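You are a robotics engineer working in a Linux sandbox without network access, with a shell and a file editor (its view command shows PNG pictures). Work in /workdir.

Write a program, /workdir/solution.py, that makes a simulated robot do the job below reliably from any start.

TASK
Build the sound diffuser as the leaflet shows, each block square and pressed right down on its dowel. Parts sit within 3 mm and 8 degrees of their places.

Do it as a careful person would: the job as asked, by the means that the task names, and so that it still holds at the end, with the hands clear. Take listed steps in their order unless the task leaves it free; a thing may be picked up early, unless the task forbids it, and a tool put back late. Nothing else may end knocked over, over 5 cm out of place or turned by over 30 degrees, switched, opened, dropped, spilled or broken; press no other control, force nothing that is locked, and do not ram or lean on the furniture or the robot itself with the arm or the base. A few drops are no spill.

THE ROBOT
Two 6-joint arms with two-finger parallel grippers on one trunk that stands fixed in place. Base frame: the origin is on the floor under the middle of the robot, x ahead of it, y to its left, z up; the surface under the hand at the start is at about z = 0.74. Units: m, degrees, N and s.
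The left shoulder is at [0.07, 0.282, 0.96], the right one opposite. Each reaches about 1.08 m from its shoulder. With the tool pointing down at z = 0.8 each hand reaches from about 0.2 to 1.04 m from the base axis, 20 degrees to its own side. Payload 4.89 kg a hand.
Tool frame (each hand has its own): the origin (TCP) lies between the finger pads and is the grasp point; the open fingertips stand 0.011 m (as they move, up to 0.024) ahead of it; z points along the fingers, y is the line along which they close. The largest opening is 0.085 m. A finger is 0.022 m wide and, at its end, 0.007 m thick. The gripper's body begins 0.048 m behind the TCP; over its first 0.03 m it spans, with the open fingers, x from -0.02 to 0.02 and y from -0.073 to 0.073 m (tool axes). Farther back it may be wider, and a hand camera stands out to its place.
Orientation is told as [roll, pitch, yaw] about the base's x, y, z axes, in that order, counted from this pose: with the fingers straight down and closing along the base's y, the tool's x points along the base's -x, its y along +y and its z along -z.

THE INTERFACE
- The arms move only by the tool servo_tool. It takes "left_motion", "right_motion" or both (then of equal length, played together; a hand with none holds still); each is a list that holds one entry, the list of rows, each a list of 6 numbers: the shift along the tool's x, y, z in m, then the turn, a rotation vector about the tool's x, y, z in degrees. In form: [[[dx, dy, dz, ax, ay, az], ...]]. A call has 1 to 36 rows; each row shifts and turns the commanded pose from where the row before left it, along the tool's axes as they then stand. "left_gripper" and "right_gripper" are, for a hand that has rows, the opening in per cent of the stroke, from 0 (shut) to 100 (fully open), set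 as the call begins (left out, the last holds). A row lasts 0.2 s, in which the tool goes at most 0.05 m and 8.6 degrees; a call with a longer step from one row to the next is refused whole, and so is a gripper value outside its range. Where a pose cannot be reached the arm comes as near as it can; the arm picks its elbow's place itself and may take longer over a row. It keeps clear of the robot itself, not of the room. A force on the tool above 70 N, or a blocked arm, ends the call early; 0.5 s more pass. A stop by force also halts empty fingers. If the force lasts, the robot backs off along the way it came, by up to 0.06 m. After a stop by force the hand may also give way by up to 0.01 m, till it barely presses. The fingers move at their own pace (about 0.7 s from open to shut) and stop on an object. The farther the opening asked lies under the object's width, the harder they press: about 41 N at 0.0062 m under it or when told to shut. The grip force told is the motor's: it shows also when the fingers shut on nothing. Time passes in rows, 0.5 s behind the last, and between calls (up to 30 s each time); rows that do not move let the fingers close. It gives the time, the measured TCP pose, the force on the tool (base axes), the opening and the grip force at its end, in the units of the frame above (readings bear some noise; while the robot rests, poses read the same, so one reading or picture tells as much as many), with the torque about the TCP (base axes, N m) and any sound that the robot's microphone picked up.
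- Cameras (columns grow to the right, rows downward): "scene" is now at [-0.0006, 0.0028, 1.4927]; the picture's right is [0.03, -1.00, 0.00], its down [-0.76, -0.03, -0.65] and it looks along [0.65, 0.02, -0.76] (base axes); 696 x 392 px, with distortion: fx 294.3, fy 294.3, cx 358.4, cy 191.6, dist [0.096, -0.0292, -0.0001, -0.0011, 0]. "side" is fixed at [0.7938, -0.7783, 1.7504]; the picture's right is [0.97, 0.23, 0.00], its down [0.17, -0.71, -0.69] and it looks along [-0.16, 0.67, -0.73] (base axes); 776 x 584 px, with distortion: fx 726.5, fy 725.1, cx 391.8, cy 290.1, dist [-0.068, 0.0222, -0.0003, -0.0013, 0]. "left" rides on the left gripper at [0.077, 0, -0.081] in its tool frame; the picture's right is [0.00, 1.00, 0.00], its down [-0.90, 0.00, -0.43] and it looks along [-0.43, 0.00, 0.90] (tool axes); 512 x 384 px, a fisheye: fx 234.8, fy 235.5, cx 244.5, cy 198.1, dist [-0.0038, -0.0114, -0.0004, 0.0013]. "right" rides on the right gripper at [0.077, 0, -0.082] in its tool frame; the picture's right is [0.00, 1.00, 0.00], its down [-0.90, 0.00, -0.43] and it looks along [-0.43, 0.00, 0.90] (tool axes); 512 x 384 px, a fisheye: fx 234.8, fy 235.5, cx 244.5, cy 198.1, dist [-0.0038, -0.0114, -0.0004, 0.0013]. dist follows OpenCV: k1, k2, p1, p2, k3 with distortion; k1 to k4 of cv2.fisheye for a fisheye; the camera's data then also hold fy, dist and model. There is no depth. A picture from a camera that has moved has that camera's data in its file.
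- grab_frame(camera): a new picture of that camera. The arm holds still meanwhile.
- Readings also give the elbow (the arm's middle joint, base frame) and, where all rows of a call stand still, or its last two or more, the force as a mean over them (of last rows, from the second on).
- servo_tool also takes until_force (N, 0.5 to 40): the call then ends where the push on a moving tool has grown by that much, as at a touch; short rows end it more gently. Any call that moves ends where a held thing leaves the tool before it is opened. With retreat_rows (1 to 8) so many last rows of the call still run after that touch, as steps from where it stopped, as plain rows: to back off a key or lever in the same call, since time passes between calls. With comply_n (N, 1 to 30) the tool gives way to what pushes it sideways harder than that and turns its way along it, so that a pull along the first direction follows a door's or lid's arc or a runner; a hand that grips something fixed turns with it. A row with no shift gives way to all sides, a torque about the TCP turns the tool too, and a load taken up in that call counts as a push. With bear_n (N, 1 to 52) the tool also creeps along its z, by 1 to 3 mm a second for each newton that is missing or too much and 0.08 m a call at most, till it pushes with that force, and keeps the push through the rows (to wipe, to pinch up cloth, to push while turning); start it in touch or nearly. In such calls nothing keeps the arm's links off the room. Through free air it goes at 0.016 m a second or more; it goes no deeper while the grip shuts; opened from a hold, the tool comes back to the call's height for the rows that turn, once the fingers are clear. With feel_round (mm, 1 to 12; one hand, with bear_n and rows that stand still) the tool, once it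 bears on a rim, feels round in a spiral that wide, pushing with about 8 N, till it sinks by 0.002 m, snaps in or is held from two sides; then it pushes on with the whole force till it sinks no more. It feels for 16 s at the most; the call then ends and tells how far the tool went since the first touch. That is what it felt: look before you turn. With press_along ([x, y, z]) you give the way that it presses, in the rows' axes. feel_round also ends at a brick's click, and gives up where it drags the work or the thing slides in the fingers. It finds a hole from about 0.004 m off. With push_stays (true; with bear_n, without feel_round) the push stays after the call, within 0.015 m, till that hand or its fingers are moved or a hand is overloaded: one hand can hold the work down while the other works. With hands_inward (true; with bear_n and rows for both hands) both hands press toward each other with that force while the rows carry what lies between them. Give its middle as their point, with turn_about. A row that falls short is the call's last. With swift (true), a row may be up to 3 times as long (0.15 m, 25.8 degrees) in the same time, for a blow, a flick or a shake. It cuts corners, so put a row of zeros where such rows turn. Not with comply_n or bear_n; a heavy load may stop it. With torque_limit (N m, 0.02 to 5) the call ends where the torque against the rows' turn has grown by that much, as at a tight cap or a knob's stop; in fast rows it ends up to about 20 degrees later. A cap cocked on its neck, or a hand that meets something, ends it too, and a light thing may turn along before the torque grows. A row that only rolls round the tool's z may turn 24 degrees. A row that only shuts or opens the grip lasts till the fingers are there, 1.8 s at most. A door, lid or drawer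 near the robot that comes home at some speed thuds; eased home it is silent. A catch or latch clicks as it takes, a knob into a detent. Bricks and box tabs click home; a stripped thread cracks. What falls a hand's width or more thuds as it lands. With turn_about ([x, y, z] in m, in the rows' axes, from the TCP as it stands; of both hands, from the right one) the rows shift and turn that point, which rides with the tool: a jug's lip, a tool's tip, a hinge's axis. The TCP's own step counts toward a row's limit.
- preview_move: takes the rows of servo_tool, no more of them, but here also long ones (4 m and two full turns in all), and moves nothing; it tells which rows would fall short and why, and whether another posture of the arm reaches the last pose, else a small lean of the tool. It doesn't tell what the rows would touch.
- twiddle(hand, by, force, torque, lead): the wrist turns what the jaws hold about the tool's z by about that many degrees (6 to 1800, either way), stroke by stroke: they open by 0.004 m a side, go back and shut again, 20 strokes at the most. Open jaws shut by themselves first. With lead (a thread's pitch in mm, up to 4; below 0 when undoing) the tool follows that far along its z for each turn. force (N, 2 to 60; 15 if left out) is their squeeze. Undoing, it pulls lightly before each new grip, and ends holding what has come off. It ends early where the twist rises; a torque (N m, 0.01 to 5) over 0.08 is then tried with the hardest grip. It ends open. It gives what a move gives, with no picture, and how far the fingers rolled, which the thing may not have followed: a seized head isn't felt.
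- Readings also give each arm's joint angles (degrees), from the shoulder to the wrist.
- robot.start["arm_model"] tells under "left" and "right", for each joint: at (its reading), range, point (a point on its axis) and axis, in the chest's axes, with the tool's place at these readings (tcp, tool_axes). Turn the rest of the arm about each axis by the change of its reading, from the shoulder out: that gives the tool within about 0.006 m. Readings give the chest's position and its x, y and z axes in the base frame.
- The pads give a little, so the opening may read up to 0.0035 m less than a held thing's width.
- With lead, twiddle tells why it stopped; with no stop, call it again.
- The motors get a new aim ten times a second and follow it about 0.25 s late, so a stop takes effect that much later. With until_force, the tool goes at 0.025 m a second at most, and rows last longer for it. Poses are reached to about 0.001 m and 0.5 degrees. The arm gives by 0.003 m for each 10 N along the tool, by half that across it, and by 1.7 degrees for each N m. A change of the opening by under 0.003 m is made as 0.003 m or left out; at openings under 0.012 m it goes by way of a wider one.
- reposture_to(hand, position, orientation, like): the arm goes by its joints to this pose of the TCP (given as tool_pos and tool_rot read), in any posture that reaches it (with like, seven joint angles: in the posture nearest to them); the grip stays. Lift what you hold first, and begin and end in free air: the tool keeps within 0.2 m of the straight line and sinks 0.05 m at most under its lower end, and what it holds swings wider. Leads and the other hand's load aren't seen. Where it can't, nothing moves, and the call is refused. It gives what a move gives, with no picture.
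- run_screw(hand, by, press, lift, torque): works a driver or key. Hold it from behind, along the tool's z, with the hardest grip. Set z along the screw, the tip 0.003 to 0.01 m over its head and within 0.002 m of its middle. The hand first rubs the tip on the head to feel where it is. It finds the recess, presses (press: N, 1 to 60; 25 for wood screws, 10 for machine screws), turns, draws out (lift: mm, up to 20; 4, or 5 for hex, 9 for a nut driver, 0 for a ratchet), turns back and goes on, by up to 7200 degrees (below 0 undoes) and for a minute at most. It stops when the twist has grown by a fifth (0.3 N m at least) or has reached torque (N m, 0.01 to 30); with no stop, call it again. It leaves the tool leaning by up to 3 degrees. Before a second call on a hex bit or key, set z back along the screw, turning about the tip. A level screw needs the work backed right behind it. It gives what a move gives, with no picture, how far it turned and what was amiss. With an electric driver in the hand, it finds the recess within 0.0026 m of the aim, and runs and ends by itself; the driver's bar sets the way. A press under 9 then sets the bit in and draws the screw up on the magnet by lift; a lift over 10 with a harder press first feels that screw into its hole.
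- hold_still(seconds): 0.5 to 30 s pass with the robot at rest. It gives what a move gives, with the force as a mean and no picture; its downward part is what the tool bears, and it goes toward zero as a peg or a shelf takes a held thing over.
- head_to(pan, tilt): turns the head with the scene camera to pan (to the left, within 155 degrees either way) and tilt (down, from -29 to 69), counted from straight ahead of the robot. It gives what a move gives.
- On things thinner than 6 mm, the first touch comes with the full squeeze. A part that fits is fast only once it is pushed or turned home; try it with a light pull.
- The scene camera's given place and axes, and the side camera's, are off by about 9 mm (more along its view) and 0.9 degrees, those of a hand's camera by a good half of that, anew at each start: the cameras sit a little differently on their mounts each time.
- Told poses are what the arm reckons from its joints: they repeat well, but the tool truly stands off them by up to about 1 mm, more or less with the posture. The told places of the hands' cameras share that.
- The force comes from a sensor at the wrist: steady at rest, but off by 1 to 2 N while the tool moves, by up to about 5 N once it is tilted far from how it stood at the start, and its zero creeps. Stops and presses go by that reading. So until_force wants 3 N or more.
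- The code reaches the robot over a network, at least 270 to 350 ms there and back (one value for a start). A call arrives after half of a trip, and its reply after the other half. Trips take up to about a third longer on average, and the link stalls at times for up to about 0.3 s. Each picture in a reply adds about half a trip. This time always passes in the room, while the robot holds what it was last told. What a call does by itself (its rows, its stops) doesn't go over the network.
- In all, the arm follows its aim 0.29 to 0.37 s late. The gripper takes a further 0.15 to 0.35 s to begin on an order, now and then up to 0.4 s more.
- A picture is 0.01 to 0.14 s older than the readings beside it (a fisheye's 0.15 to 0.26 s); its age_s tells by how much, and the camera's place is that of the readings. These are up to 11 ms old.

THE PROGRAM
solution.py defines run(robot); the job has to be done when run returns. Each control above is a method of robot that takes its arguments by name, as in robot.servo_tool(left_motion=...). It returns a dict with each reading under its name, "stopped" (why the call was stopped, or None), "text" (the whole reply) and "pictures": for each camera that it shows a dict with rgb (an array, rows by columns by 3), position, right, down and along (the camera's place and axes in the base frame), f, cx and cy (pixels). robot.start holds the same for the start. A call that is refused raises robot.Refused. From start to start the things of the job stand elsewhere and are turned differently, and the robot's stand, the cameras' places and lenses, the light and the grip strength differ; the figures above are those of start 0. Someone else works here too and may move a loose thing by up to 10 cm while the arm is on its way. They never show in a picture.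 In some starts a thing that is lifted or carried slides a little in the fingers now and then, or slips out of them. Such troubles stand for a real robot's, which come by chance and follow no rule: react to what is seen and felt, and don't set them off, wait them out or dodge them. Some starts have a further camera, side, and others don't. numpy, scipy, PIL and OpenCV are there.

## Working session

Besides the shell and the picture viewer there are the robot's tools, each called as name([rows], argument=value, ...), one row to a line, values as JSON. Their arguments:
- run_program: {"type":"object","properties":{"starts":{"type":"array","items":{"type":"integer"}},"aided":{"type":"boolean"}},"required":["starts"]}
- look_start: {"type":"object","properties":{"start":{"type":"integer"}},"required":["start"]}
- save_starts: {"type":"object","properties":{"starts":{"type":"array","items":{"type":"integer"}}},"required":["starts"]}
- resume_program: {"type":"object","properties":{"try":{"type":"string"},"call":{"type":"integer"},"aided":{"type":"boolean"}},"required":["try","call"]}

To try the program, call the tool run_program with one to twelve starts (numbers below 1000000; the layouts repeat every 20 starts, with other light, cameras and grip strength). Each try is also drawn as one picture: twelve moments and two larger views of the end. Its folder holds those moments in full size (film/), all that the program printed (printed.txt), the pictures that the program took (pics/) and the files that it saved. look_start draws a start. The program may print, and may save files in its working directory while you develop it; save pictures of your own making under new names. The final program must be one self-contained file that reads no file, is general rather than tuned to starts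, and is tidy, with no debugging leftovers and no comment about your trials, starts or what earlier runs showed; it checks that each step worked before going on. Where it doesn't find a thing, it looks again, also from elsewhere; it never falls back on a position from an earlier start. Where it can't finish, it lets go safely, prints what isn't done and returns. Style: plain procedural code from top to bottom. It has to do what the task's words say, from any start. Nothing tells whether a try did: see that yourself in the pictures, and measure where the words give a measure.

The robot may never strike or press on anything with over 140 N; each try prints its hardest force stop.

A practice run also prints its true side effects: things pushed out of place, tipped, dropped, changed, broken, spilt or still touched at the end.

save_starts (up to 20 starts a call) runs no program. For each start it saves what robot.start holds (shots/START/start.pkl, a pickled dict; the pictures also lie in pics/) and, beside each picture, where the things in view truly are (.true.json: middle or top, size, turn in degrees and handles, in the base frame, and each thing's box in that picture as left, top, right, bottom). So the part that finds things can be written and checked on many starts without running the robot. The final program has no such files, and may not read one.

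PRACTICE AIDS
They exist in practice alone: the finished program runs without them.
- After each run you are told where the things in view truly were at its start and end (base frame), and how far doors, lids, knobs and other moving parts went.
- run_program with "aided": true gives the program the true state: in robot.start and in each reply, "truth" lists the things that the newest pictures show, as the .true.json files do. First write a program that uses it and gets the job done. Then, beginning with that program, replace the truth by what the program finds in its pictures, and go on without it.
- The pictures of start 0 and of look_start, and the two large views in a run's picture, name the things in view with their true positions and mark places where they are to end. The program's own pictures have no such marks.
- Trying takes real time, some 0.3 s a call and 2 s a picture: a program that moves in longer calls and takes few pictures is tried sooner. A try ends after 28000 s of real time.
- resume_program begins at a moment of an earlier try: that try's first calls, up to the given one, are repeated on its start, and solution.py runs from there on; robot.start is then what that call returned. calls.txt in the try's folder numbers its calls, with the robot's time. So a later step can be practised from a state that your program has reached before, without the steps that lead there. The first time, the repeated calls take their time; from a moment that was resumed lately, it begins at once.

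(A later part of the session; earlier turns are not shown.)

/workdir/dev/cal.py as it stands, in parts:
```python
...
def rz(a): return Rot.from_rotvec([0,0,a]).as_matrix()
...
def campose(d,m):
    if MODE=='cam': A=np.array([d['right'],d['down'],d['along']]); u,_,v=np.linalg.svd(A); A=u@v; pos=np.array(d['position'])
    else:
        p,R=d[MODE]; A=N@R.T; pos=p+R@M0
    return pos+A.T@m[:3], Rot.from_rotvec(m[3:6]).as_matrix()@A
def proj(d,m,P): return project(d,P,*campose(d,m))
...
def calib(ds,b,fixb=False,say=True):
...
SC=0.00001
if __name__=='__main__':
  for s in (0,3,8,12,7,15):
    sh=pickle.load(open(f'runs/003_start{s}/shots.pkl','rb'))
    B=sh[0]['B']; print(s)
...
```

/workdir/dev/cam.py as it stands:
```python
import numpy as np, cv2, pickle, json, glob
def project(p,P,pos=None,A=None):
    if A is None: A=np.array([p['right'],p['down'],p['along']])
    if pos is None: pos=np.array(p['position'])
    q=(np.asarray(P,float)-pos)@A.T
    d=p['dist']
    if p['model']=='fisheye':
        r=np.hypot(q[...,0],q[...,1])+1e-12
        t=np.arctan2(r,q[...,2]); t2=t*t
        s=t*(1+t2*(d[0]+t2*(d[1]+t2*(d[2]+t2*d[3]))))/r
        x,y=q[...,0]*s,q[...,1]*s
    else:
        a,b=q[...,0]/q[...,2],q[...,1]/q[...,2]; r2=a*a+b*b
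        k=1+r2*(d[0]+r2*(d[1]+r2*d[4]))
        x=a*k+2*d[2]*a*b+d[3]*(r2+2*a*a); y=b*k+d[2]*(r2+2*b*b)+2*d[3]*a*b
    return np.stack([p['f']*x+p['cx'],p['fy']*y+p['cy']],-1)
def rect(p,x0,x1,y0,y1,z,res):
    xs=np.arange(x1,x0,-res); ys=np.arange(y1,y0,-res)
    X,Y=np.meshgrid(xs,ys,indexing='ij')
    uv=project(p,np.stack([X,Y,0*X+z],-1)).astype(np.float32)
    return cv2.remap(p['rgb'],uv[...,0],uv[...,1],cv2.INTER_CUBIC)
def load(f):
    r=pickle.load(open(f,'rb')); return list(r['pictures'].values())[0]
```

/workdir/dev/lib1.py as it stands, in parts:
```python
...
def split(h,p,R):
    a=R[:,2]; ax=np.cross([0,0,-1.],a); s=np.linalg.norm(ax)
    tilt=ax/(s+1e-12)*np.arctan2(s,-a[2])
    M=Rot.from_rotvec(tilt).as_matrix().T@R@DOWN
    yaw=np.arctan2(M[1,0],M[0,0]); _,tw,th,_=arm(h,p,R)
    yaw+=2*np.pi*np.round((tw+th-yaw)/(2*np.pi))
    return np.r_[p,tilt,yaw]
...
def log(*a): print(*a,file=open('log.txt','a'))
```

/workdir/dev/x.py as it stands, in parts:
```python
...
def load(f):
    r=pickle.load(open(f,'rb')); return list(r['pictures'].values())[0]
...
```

run_program(starts=[0], aided=true)

```text
start 0: the program ran to its end; ended at 115 s after 62 calls; force stops 0; side effects: none; picture: runs/005_start0/film.png
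truly, at the start (base frame, m): yellow diffuser block middle [0.558, 0.21, 0.755], turned -68.0 degrees; yellow diffuser block middle [0.493, 0.056, 0.755], turned -134.0 degrees; yellow diffuser block middle [0.442, 0.207, 0.755], turned -104.0 degrees; orange diffuser block middle [0.656, 0.33, 0.767], turned -104.0 degrees; orange diffuser block middle [0.576, -0.168, 0.767], turned -64.0 degrees; orange diffuser block middle [0.711, 0.414, 0.759], turned -109.0 degrees; orange diffuser block middle [0.656, -0.186, 0.759], turned -125.0 degrees; teal diffuser block middle [0.874, 0.379, 0.759], turned 15.0 degrees; teal diffuser block middle [0.844, -0.16, 0.759], turned 151.0 degrees; teal diffuser block middle [0.667, 0.241, 0.759], turned 166.0 degrees; teal diffuser block middle [0.646, -0.077, 0.78], turned -97.0 degrees; grey diffuser block middle [0.738, 0.247, 0.792], turned -93.0 degrees; grey diffuser block middle [0.73, -0.03, 0.759], turned 11.0 degrees; grey diffuser block middle [0.736, 0.309, 0.792], turned -108.0 degrees; grey diffuser block middle [0.743, -0.116, 0.792], turned -113.0 degrees; diffuser leaflet middle [0.914, 0.111, 0.873], turned -93.0 degrees
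truly, at the end (base frame, m): yellow diffuser block middle [0.607, 0.11, 0.767], turned -90.0 degrees; yellow diffuser block middle [0.493, 0.056, 0.755], turned -134.0 degrees; yellow diffuser block middle [0.442, 0.207, 0.755], turned -104.0 degrees; orange diffuser block middle [0.656, 0.33, 0.767], turned -104.0 degrees; orange diffuser block middle [0.576, -0.168, 0.767], turned -64.0 degrees; orange diffuser block middle [0.711, 0.414, 0.759], turned -109.0 degrees; orange diffuser block middle [0.401, 0.096, 0.767], turned 90.0 degrees; teal diffuser block middle [0.874, 0.379, 0.759], turned 15.0 degrees; teal diffuser block middle [0.844, -0.16, 0.759], turned 151.0 degrees; teal diffuser block middle [0.667, 0.241, 0.759], turned 166.0 degrees; teal diffuser block middle [0.646, -0.077, 0.78], turned -97.0 degrees; grey diffuser block middle [0.738, 0.247, 0.792], turned -93.0 degrees; grey diffuser block middle [0.73, -0.03, 0.759], turned 11.0 degrees; grey diffuser block middle [0.607, 0.07, 0.805], turned -180.0 degrees; grey diffuser block middle [0.743, -0.116, 0.792], turned -113.0 degrees; diffuser leaflet middle [0.914, 0.111, 0.873], turned -93.0 degrees
```

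```bash
cd /workdir; d=$(ls -d runs/* | tail -1); cut -c1-400 $d/log.txt; cat > dev/mont.py <<'E'
import sys,pickle,cv2,numpy as np
sh=pickle.load(open(sys.argv[1]+'/shots.pkl','rb'))
if len(sys.argv)>2: sh=[sh[int(i)] for i in sys.argv[2].split(',')]
ims=[]
for d in sh:
    im=d['rgb'][:,:,::-1]
    if d['cam']=='side': im=im[150:400,150:483]
    im=cv2.resize(im,(512,384)); cv2.putText(im,d['name'],(5,20),0,0.7,(0,255,0),2); ims.append(im)
while len(ims)%4: ims.append(ims[0]*0)
cv2.imwrite('dev/a.png',np.vstack([np.hstack(ims[i:i+4]) for i in range(0,len(ims),4)]))
E
python3 dev/mont.py $d 0,1,2,3,5,6,7,8,9,10,11,12
```

```text
[0.558 0.21  0.774] [ 0.  0. 22.]  -> [0.5582, 0.2097, 0.7742] [-0.2, -0.2, 21.9] F [0.5, 0.0, 0.3] [0.0, 0.07, 0.01] gap 0.0384 39.9   t 8.3
[0.607 0.11  0.82 ] [0. 0. 0.]  -> [0.6069, 0.1098, 0.8193] [-0.1, -0.2, 0.0] F [0.3, 0.5, -0.4] [-0.08, 0.05, -0.01] gap 0.0384 40.7   t 11.9
[0.607 0.11  0.78 ] [0. 0. 0.] {'until_force': 8} -> [0.6073, 0.1099, 0.791] [-0.1, -0.1, 0.1] F [0.8, 0.1, -2.6] [-0.07, 0.01, 0.0] gap 0.0384 40.1 stopped in row 1  t 15.1
[0.607 0.11  0.791] [0. 0. 0.] {'bear_n': 12} -> [0.6072, 0.1096, 0.79] [0.0, -0.1, 0.1] F [-3.4, 2.7, 11.8] [-0.09, 0.14, 0.01] gap 0.0384 40.3   t 17.0
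[0.607 0.11  0.79 ] [0. 0. 0.] {'bear_n': 20} -> [0.6071, 0.1101, 0.7861] [-0.2, -0.1, 0.1] F [-5.9, 3.5, 18.2] [-0.11, 0.16, 0.01] gap 0.0384 40.7  ['heard: snap'] t 18.9
[0.607  0.11   0.7861] [0. 0. 0.] {'bear_n': 30} -> [0.6071, 0.1102, 0.786] [-0.3, -0.2, 0.1] F [-8.6, 5.0, 29.5] [-0.14, 0.29, 0.0] gap 0.0384 40.8   t 20.8
[0.607 0.11  0.786] [0. 0. 0.] {'bear_n': 40} -> [0.6071, 0.1101, 0.7858] [-0.3, -0.4, 0.1] F [-11.1, 6.0, 39.2] [-0.11, 0.25, 0.0] gap 0.0384 40.7   t 22.7
[0.607  0.11   0.7858] [0. 0. 0.]  -> [0.607, 0.1102, 0.7859] [-0.4, -0.4, 0.1] F [0.1, 0.5, 0.6] [-0.07, 0.0, 0.01] gap 0.0524 0.1   t 25.2
[0.607  0.11   0.8258] [0. 0. 0.]  -> [0.6075, 0.1103, 0.8085] [0.1, 0.1, 0.1] F [0.2, 0.6, -0.3] [-0.09, 0.03, 0.0] gap 0.0524 0.1   t 26.5
[0.607  0.11   0.8258] [0. 0. 0.]  -> [0.6075, 0.1102, 0.8085] [0.1, 0.1, 0.1] F [0.3, 0.6, -0.4] [-0.08, 0.03, 0.0] gap 0.0 24.9   t 28.6
[0.607 0.11  0.78 ] [0. 0. 0.] {'until_force': 8} -> [0.6075, 0.1103, 0.806] [0.1, 0.1, 0.1] F [0.9, 0.0, 0.5] [-0.03, 0.07, 0.0] gap 0.0 25.0 stopped in row 3  t 30.0
[0.607 0.11  0.806] [0. 0. 0.] {'bear_n': 45} -> [0.6076, 0.1102, 0.8057] [0.2, 0.0, 0.1] F [-10.5, 5.1, 43.6] [0.08, 0.4, -0.01] gap 0.0 31.0   t 31.9
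[0.607  0.11   0.8077] [0. 0. 0.]  -> [0.6076, 0.1102, 0.8058] [0.2, 0.0, 0.1] F [-8.8, 4.6, 38.7] [0.09, 0.45, 0.0] gap 0.0 31.3   t 33.2
orange
[ 0.656 -0.186  0.772] [ 0.  0. 55.]  -> [0.6571, -0.1869, 0.7628] [-0.1, 0.0, 54.9] F [-0.9, 1.0, 19.1] [0.16, 0.3, 0.0] gap 0.0384 40.1   t 42.1
[0.4   0.1   0.765] [ 0.  0. 90.] {'until_force': 4} -> [0.4001, 0.0991, 0.7629] [0.0, -0.1, 90.0] F [0.4, -0.3, 0.3] [-0.01, 0.02, 0.02] gap 0.0384 40.6 stopped in row 3  t 50.4
[0.4    0.1    0.7629] [ 0.  0. 90.]  -> [0.4, 0.0991, 0.7629] [0.0, -0.1, 90.0] F [0.4, -0.1, -0.1] [0.02, 0.05, 0.0] gap 0.0601 0.0   t 52.1
[0.4    0.0285 0.8289] [  0.  55. -90.]  -> [0.4006, 0.0279, 0.829] [-0.3, 54.8, -90.1] F [0.8, -2.8, -0.4] [0.19, 0.07, 0.1] gap 0.0601 0.2   t 61.1
[0.4   0.094 0.763] [  0.  55. -90.] {'until_force': 6} -> [0.4005, 0.0934, 0.7631] [-0.1, 54.8, -90.0] F [1.0, -2.4, 0.8] [0.02, 0.08, 0.12] gap 0.0601 0.0   t 66.3
[0.4   0.094 0.763] [  0.  55. -90.]  -> [0.4005, 0.0934, 0.7631] [-0.1, 54.8, -90.0] F [0.8, -2.3, 1.1] [-0.03, 0.06, 0.09] gap 0.0384 40.9   t 68.6
[0.4    0.1    0.8035] [  0. -35. -90.]  -> [0.4005, 0.0995, 0.8036] [0.3, -35.3, -90.2] F [-0.8, 1.5, -0.7] [-0.18, -0.13, 0.08] gap 0.0384 40.9   t 74.5
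[0.4    0.1    0.7635] [  0. -35. -90.] {'until_force': 4} -> [0.4007, 0.0995, 0.773] [0.2, -35.2, -90.1] F [-0.7, 1.8, -0.4] [-0.27, -0.1, 0.09] gap 0.0384 40.9 stopped in row 1  t 77.5
[0.4   0.1   0.773] [  0. -35. -90.]  -> [0.4006, 0.0994, 0.773] [0.2, -35.2, -90.1] F [-0.5, 1.9, -0.8] [-0.24, -0.1, 0.07] gap 0.0595 0.0   t 80.0
[{'name': 'yellow diffuser block', 'centre': [0.607, 0.11, 0.767], 'size': [0.038, 0.038, 0.03], 'yaw': -90.0, 'tilt': 0, 'foot_top_z': [0.752, 0.782]}, {'name': 'orange diffuser block', 'centre': [0.401, 0.096, 0.767], 'size': [0.038, 0.038, 0.055], 'yaw': 90.0, 'tilt': 0, 'foot_top_z': [0.74, 0.795]}, {'name': 'preamp valve', 'centre': [0.615, -0.492, 0.775], 'size': [0.021, 0.021, 0.056], 'yaw'
[0.736 0.309 0.848] [ 0.  0. 72.]  -> [0.7365, 0.3087, 0.8487] [0.0, -0.1, 72.0] F [-0.4, 0.3, -0.2] [-0.05, 0.0, -0.01] gap 0.0384 40.6   t 96.1
[0.607 0.07  0.9  ] [0. 0. 0.]  -> [0.6071, 0.0698, 0.9003] [-0.3, -0.2, 0.2] F [0.5, 0.5, -0.2] [-0.08, 0.06, 0.01] gap 0.0384 41.2   t 102.8
[0.607 0.07  0.85 ] [0. 0. 0.] {'until_force': 8} -> [0.6072, 0.0697, 0.8652] [-0.3, -0.1, 0.2] F [-0.7, -0.3, -2.0] [0.02, -0.16, 0.01] gap 0.0384 41.1 stopped in row 1  t 106.4
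[0.607 0.07  0.84 ] [0. 0. 0.] {'until_force': 35} -> [0.6085, 0.0696, 0.856] [-0.1, -0.5, 0.2] F [-4.5, 3.3, 31.7] [0.19, 0.1, 0.0] gap 0.0384 40.7  ['heard: snap'] t 109.9
[0.607 0.07  0.84 ] [0. 0. 0.] {'until_force': 35} -> [0.6085, 0.0696, 0.856] [0.0, -0.5, 0.2] F [-4.7, 3.3, 31.6] [0.17, 0.03, 0.0] gap 0.0384 40.7   t 111.0
[0.607 0.07  0.84 ] [0. 0. 0.]  -> [0.6085, 0.0698, 0.856] [-0.1, -0.5, 0.2] F [-0.3, 0.0, 0.3] [-0.01, -0.05, 0.0] gap 0.0524 0.0   t 113.3
```

View /workdir/dev/a.png

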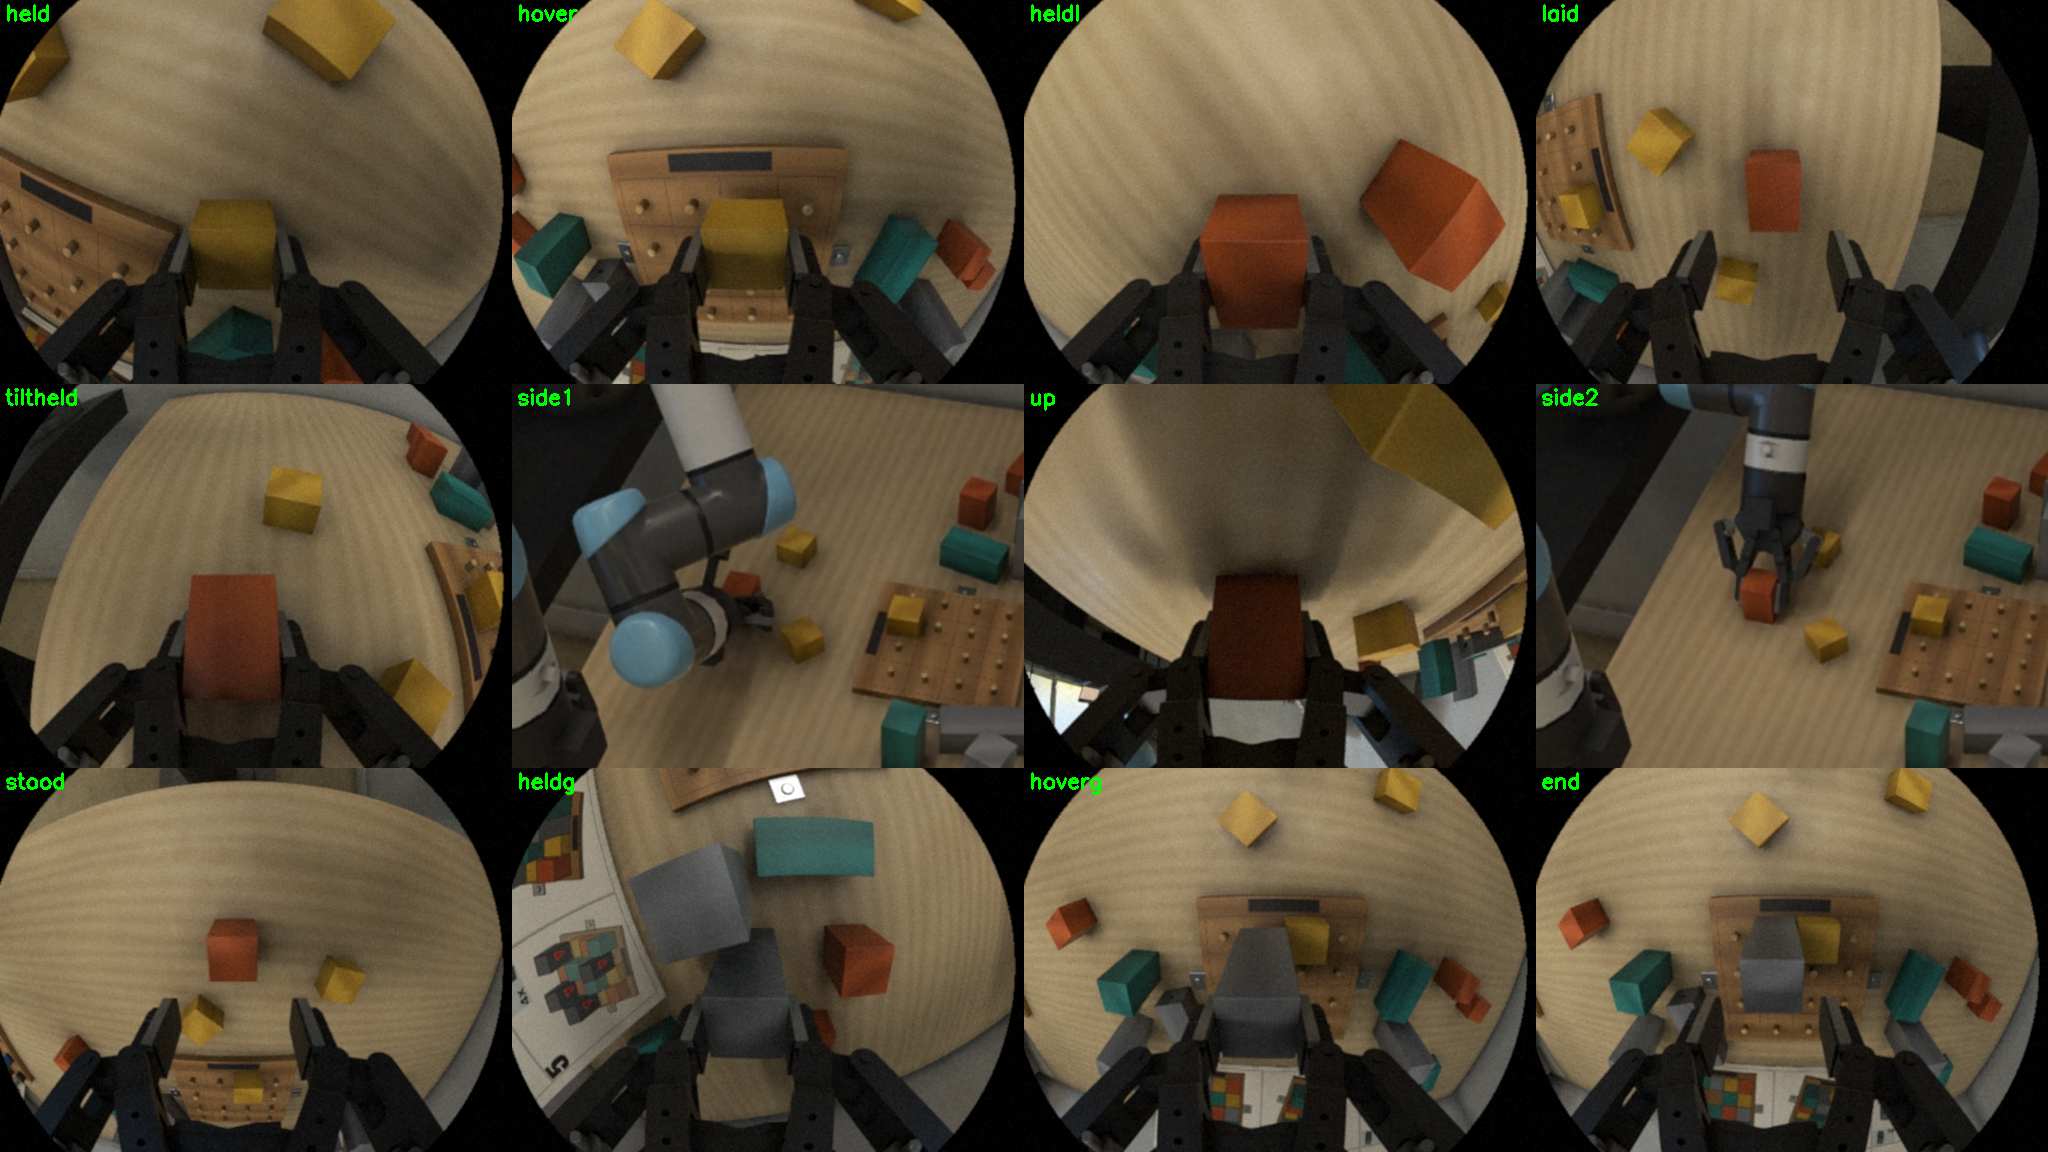

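```bash
cd /workdir; cat > dev/cs.py <<'E'
import sys; sys.path.insert(0,'dev'); sys.argv=['','tool']
from cal import *
LEN={'yellow':.03,'orange':.055,'teal':.08,'grey':.105}
def boxes(truth):
    out=[]
    for t in truth:
        c=t['name'].split()[0]
        if c not in LEN: continue
        R=rz(np.radians(t['yaw']))
        if t['tilt']>45: R=R@Rot.from_rotvec([0,np.pi/2,0]).as_matrix()
        out.append((c,np.array(t['centre']),R,np.array([.019,.019,LEN[c]/2])))
    return out
g=np.linspace(-1,1,5); CUBE=np.array([[a,b,c] for a in g for b in g for c in g if (abs(np.array([a,b,c]))==1).sum()>=2])
if __name__=='__main__':
  canv=np.full((900,1200,3),255,np.uint8); col={'yellow':(0,200,220),'orange':(0,80,255),'teal':(150,150,0),'grey':(90,90,90),'table':(0,160,0),'board':(150,0,150),'leaf':(255,150,150)}
  allp={k:[] for k in col}
  for s in (0,3,8,12,7,15):
    sh=pickle.load(open(f'runs/003_start{s}/shots.pkl','rb')); B=sh[0]['B']
    x=calib([d for d in sh if d['cam']=='left' and d['name'][0]=='c'],[B[0],B[1],0.752,0],say=False)
    y=calib([d for d in sh if d['cam']=='right' and d['name'][0]=='c'],x[6:10],fixb=True,say=False)
    bl=boxes(sh[-1]['truth']); refs=[]
    for d in sh[:-1]:
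        m=(x if d['cam']=='left' else y)[:6]; pos=campose(d,m)[0]
        lab=np.zeros((384,512),np.uint8)
        def fill(P,k): cv2.fillConvexPoly(lab,cv2.convexHull(proj(d,m,P).astype(np.int32)),k)
        fill(x[6:9]+CUBE*[.25,.42,0]+[-.13,0,-.012],20); fill(x[6:9]+CUBE*[.08,.08,0],21)
        for i in sorted(range(len(bl)),key=lambda i:-np.linalg.norm(bl[i][1]-pos)): fill((CUBE*bl[i][3])@bl[i][2].T+bl[i][1],i+1)
        lab[225:]=0; yy,xx=np.mgrid[:384,:512]; lab[np.hypot(xx-244.5,yy-198)>235]=0
        im=cv2.GaussianBlur(d['rgb'].astype(np.float32),(0,0),1); L=np.log(im+4); F=np.stack([L[...,0]-L[...,1],L[...,2]-L[...,1],L[...,1]],-1)
        ref=np.median(F[lab==20],0); refs.append(ref)
        for k in list(range(1,len(bl)+1))+[20,21]:
            mk=cv2.erode((lab==k).astype(np.uint8),np.ones((5,5) if k<20 else (13,13)))>0
            name='table' if k==20 else 'board' if k==21 else bl[k-1][0]
            f=F[mk]-ref
            if len(f): allp[name].append(f[np.random.choice(len(f),min(len(f),max(len(f)//20,1),300))])
    print(s,np.array(refs).T)
  for k in ('table','board','yellow','orange','teal','grey'):
    f=np.vstack(allp[k]); print(k,np.percentile(f,[1,10,50,90,99],axis=0).T.round(2).tolist())
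    for u,v,l in f: cv2.circle(canv,(int(750+u*350),int(350-v*350)),0,col[k],1)
  for t in np.arange(-2,1.3,0.25): cv2.putText(canv,'%.2f'%t,(int(750+t*350)-15,890),0,.4,(0,0,0)); cv2.putText(canv,'%.2f'%t,(0,int(350-t*350)),0,.4,(0,0,0))
  cv2.imwrite('dev/a.png',canv)
E
python3 dev/cs.py
```

```text
0 [[ 0.13  0.13  0.14  0.14  0.14  0.14  0.14  0.14  0.14  0.14  0.16  0.15  0.16  0.16  0.16]
 [-0.29 -0.27 -0.29 -0.29 -0.29 -0.29 -0.29 -0.29 -0.29 -0.29 -0.29 -0.28 -0.29 -0.29 -0.29]
 [ 4.92  4.7   4.95  4.76  4.72  4.84  4.7   4.86  4.75  4.99  4.97  4.89  4.86  4.85  4.89]]
3 [[ 0.1   0.09  0.1   0.1   0.1   0.1   0.1   0.1   0.1   0.11  0.12  0.11  0.11  0.11  0.1 ]
 [-0.27 -0.26 -0.28 -0.27 -0.28 -0.27 -0.27 -0.27 -0.27 -0.28 -0.3  -0.28 -0.29 -0.28 -0.27]
 [ 4.69  4.47  4.72  4.54  4.38  4.54  4.53  4.64  4.62  4.71  4.71  4.65  4.63  4.72  4.65]]
8 [[ 0.14  0.14  0.14  0.15  0.15  0.15  0.15  0.14  0.14  0.14  0.12  0.11  0.12  0.11  0.11]
 [-0.29 -0.28 -0.3  -0.3  -0.3  -0.3  -0.3  -0.29 -0.29 -0.3  -0.3  -0.28 -0.3  -0.29 -0.29]
 [ 4.9   4.74  4.9   4.71  4.73  4.88  4.79  4.83  4.86  5.03  4.87  4.81  4.78  4.81  4.76]]
12 [[ 0.13  0.12  0.14  0.13  0.13  0.13  0.13  0.13  0.13  0.14  0.15  0.14  0.15  0.15  0.14]
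 [-0.24 -0.22 -0.25 -0.24 -0.24 -0.23 -0.24 -0.24 -0.24 -0.25 -0.26 -0.23 -0.25 -0.24 -0.24]
 [ 4.83  4.64  4.79  4.72  4.64  4.7   4.55  4.77  4.79  4.86  4.63  4.64  4.54  4.56  4.71]]
7 [[ 0.11  0.1   0.11  0.11  0.11  0.11  0.11  0.11  0.11  0.11  0.14  0.13  0.13  0.14  0.13]
 [-0.27 -0.25 -0.28 -0.27 -0.28 -0.27 -0.28 -0.27 -0.27 -0.28 -0.31 -0.29 -0.3  -0.3  -0.29]
 [ 4.83  4.58  4.75  4.61  4.54  4.76  4.57  4.62  4.69  4.73  4.8   4.78  4.79  4.7   4.72]]
15 [[ 0.12  0.12  0.12  0.12  0.13  0.12  0.12  0.12  0.12  0.12  0.11  0.1   0.11  0.11  0.1 ]
 [-0.22 -0.21 -0.23 -0.22 -0.22 -0.22 -0.22 -0.22 -0.22 -0.23 -0.21 -0.19 -0.2  -0.2  -0.19]
 [ 4.8   4.67  4.76  4.74  4.63  4.79  4.74  4.87  4.84  4.88  4.89  4.83  4.74  4.85  4.88]]
table [[-0.12, -0.02, -0.0, 0.02, 0.11], [-0.08, -0.03, 0.0, 0.04, 0.24], [-0.8, -0.29, 0.04, 0.19, 0.32]]
board [[0.07, 0.1, 0.14, 0.17, 0.2], [-0.25, -0.19, -0.12, -0.03, 0.02], [-0.88, -0.64, -0.34, -0.12, 0.03]]
yellow [[0.07, 0.09, 0.12, 0.19, 0.23], [-0.97, -0.81, -0.58, -0.37, -0.26], [-1.08, -0.79, -0.11, 0.13, 0.27]]
orange [[0.3, 0.41, 0.54, 0.61, 0.66], [-0.61, -0.49, -0.29, -0.08, 0.03], [-1.62, -1.3, -0.79, -0.33, -0.17]]
teal [[-1.0, -0.92, -0.71, -0.35, 0.02], [-0.03, 0.06, 0.18, 0.22, 0.24], [-1.37, -0.99, -0.5, -0.12, 0.08]]
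grey [[-0.17, -0.15, -0.12, -0.06, 0.0], [0.05, 0.14, 0.24, 0.28, 0.3], [-1.45, -1.04, -0.56, -0.15, 0.01]]
```

View /workdir/dev/a.png

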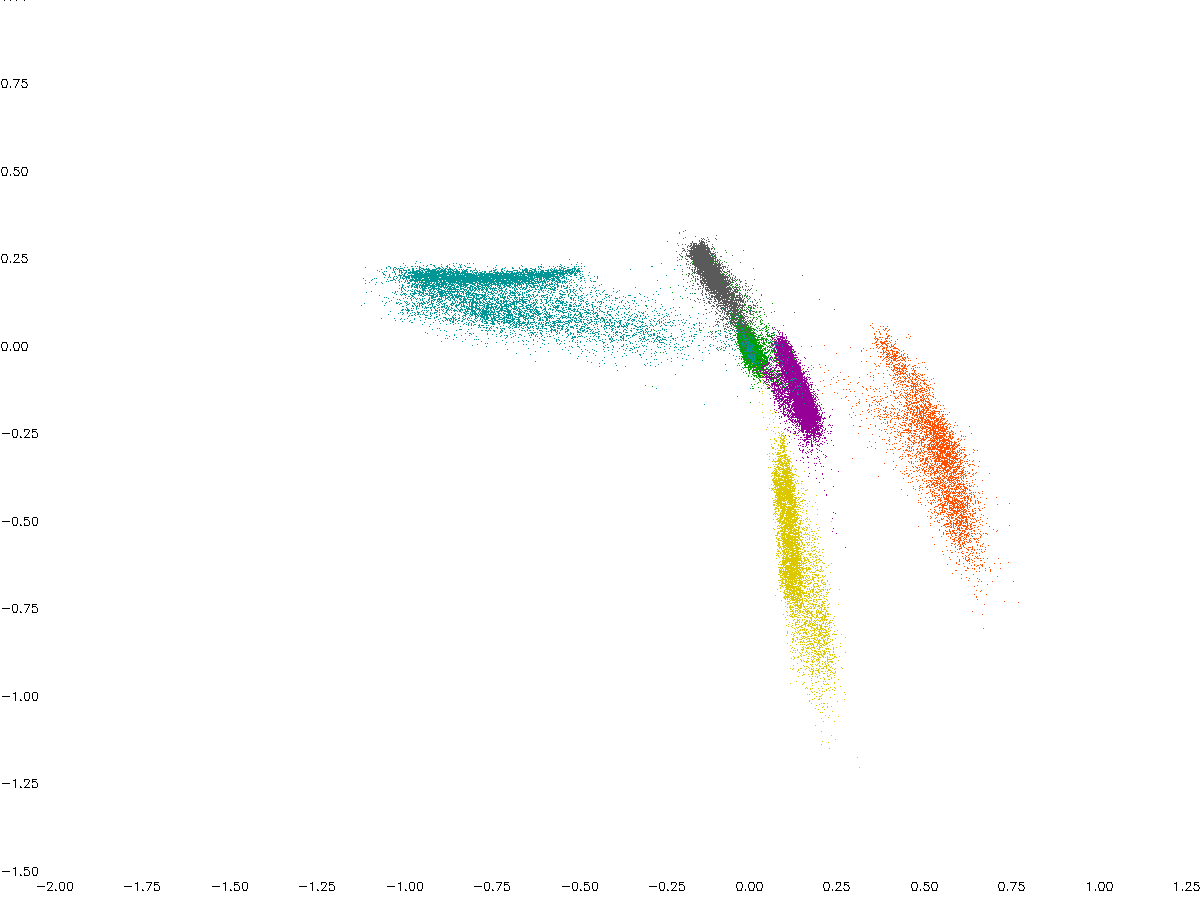

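```bash
cd /workdir; ls; ls dev runs; cat dev/lib1.py; cat dev/cam.py; cat dev/fb.py
```

```text
dev
pics
runs
shots
solution.py
start0
dev:
a.png
b.png
cal.py
cam.py
col.py
cs.py
fb.py
lib0.py
lib1.py
m.py
m0.png
m1.png
m2.png
m2.py
m3.png
m3.py
mont.py
r1.py
r2.py
t.py
x.py

runs:
002_start0
003_start0
003_start12
003_start15
003_start3
003_start7
003_start8
004_start0
005_start0
import numpy as np, cv2, pickle, time
from scipy.spatial.transform import Rotation as Rot
DOWN=np.diag([-1.,1,-1])
class S: pass
st=S()
SIDE={'left':1,'right':-1}
def rz(a): return Rot.from_rotvec([0,0,a]).as_matrix()
def rpy2R(r): return Rot.from_euler('xyz',r,degrees=True).as_matrix()@DOWN
def R2rpy(R): return Rot.from_matrix(R@DOWN).as_euler('xyz',degrees=True)
def measured(h): return np.array(st.r[h+'_tool_pos']),rpy2R(st.r[h+'_tool_rot'])
def arm(h,p,R):
    s=SIDE[h]; base=np.array([0.06,0.42*s,0.96]); a=R[:,2]
    W=p-0.242*a; d=W-base; r=np.hypot(d[0],d[1])
    th=np.arctan2(d[1],d[0])+s*np.arcsin(min(1,0.134/r))
    et=np.array([-np.sin(th),np.cos(th),0]); n=np.cross(a,et); n/=np.linalg.norm(n)
    w2=W-0.1*n; w1=w2+s*0.127*et
    return np.linalg.norm(w1-base),np.arctan2(np.cross(n,-R[:,0])@-a,n@-R[:,0]),th,w1
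def split(h,p,R):
    a=R[:,2]; ax=np.cross([0,0,-1.],a); s=np.linalg.norm(ax)
    tilt=ax/(s+1e-12)*np.arctan2(s,-a[2])
    M=Rot.from_rotvec(tilt).as_matrix().T@R@DOWN
    yaw=np.arctan2(M[1,0],M[0,0]); _,tw,th,_=arm(h,p,R)
    yaw+=2*np.pi*np.round((tw+th-yaw)/(2*np.pi))
    return np.r_[p,tilt,yaw]
def join(v): return v[:3],Rot.from_rotvec(v[3:6]).as_matrix()@rz(v[6])@DOWN
def rows(h,way,step=0.045,ang=8):
    out=[]; p0,R0=st.aim[h]
    for p1,R1 in way:
        a,b=split(h,p0,R0),split(h,np.array(p1,float),R1)
        n=max(1,int(np.ceil(max(np.linalg.norm(b[:3]-a[:3])/step,np.degrees(np.linalg.norm(b[3:6]-a[3:6])+abs(b[6]-a[6]))/ang))))
        for i in range(1,n+1):
            p,R=join(a+(b-a)*i/n)
            out.append([*map(float,R0.T@(p-p0)),*map(float,Rot.from_matrix(R0.T@R).as_rotvec(degrees=True))]); p0,R0=p,R
    return out,(p0,R0)
def go(h,p,R,grip=None,step=0.045,rest=1,say=True,**kw):
    rs,end=rows(h,[(p,R)],step); rs+=[[0.]*6]*rest
    for i in range(0,len(rs),36):
        a={h+'_motion':[rs[i:i+36]]}
        if grip is not None: a[h+'_gripper']=grip
        t=time.time()
        st.r=st.robot.servo_tool(**a,**kw)
        if st.r['stopped']: break
    if st.r['stopped'] or 'bear_n' in kw:
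        d=end[0]-st.aim[h][0]; d=end[1][:,2] if 'bear_n' in kw else d/np.linalg.norm(d)
        st.aim[h]=(end[0]+d*(d@(measured(h)[0]-end[0])),end[1])
    else: st.aim[h]=end
    if say: log(np.round(p,4),np.round(R2rpy(R),1),kw or '','->',st.r[h+'_tool_pos'],st.r[h+'_tool_rot'],'F',st.r[h+'_force'],st.r[h+'_moment'],'gap',st.r[h+'_finger_gap'],st.r[h+'_grasp_force'],(st.r['stopped'] or '')[:16],[l for l in st.r['text'].split('\n') if not l.startswith(('left','right','time','chest','head','stopped in'))] or '','t',st.r['time'])
    return st.r
def begin(robot):
    st.robot=robot; st.r=robot.start; st.aim={h:measured(h) for h in SIDE}; st.shots=[]
def snap(cam,name):
    r=st.robot.grab_frame(camera=cam)
    d=dict(r['pictures'][cam]); d['name']=name; d['cam']=cam; d['truth']=r.get('truth')
    if cam in SIDE: d['tool']=measured(cam); d['aim']=st.aim[cam]; d['gap']=st.r[cam+'_finger_gap']
    st.shots.append(d); return d
def dump(): pickle.dump(st.shots,open('shots.pkl','wb'))
def log(*a): print(*a,file=open('log.txt','a'))
import numpy as np, cv2, pickle, json, glob
def project(p,P,pos=None,A=None):
    if A is None: A=np.array([p['right'],p['down'],p['along']])
    if pos is None: pos=np.array(p['position'])
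    q=(np.asarray(P,float)-pos)@A.T
    d=p['dist']
    if p['model']=='fisheye':
        r=np.hypot(q[...,0],q[...,1])+1e-12
        t=np.arctan2(r,q[...,2]); t2=t*t
        s=t*(1+t2*(d[0]+t2*(d[1]+t2*(d[2]+t2*d[3]))))/r
        x,y=q[...,0]*s,q[...,1]*s
    else:
        a,b=q[...,0]/q[...,2],q[...,1]/q[...,2]; r2=a*a+b*b
        k=1+r2*(d[0]+r2*(d[1]+r2*d[4]))
        x=a*k+2*d[2]*a*b+d[3]*(r2+2*a*a); y=b*k+d[2]*(r2+2*b*b)+2*d[3]*a*b
    return np.stack([p['f']*x+p['cx'],p['fy']*y+p['cy']],-1)
def rect(p,x0,x1,y0,y1,z,res):
    xs=np.arange(x1,x0,-res); ys=np.arange(y1,y0,-res)
    X,Y=np.meshgrid(xs,ys,indexing='ij')
    uv=project(p,np.stack([X,Y,0*X+z],-1)).astype(np.float32)
    return cv2.remap(p['rgb'],uv[...,0],uv[...,1],cv2.INTER_CUBIC)
def load(f):
    r=pickle.load(open(f,'rb')); return list(r['pictures'].values())[0]
def find_board_coarse(p, res=0.003):
    x1,y1=1.15,0.75
    xs=x1-res*np.arange(300); ys=y1-res*np.arange(450)
    X,Y=np.meshgrid(xs,ys,indexing='ij')
    uv=project(p,np.stack([X,Y,0*X+0.752],-1)).astype(np.float32)
    im=cv2.remap(cv2.GaussianBlur(p['rgb'].astype(np.float32),(0,0),0.7),uv[...,0],uv[...,1],cv2.INTER_LINEAR)
    L=np.log(im+4)
    red=L[...,0]-L[...,1]
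    red=red-np.median(red[im.sum(-1)>30])
    red=np.clip(red,-0.25,0.25)
    lum=L.mean(-1); lum=np.clip(lum-cv2.GaussianBlur(lum,(0,0),6),-0.6,0.3)
    best=(-1,)
    g=res*np.arange(38,-39,-1); A,B=np.meshgrid(g,g,indexing='ij')
    for yaw in np.radians(np.arange(-18,19,3)):
        a=A*np.cos(yaw)+B*np.sin(yaw); b=-A*np.sin(yaw)+B*np.cos(yaw)
        board=(a>-0.1)&(a<0.088)&(abs(b)<0.088); strip=(abs(a+0.091)<0.006)&(abs(b)<0.035)
        t1=(board&~strip).astype(np.float32)
        near=(abs(a+0.091)<0.02)&(abs(b)<0.06)
        t2=(near/near.sum()-strip/strip.sum()).astype(np.float32)
        s=cv2.matchTemplate(red,t1,cv2.TM_CCOEFF_NORMED)+cv2.matchTemplate(lum,t2,cv2.TM_CCORR)
        i,j=np.unravel_index(s.argmax(),s.shape)
        if s[i,j]>best[0]:
            s2=s.copy(); s2[max(0,i-20):i+20,max(0,j-20):j+20]=0
            best=(float(s[i,j]),xs[i+38],ys[j+38],yaw,float(s2.max()))
    return best
```

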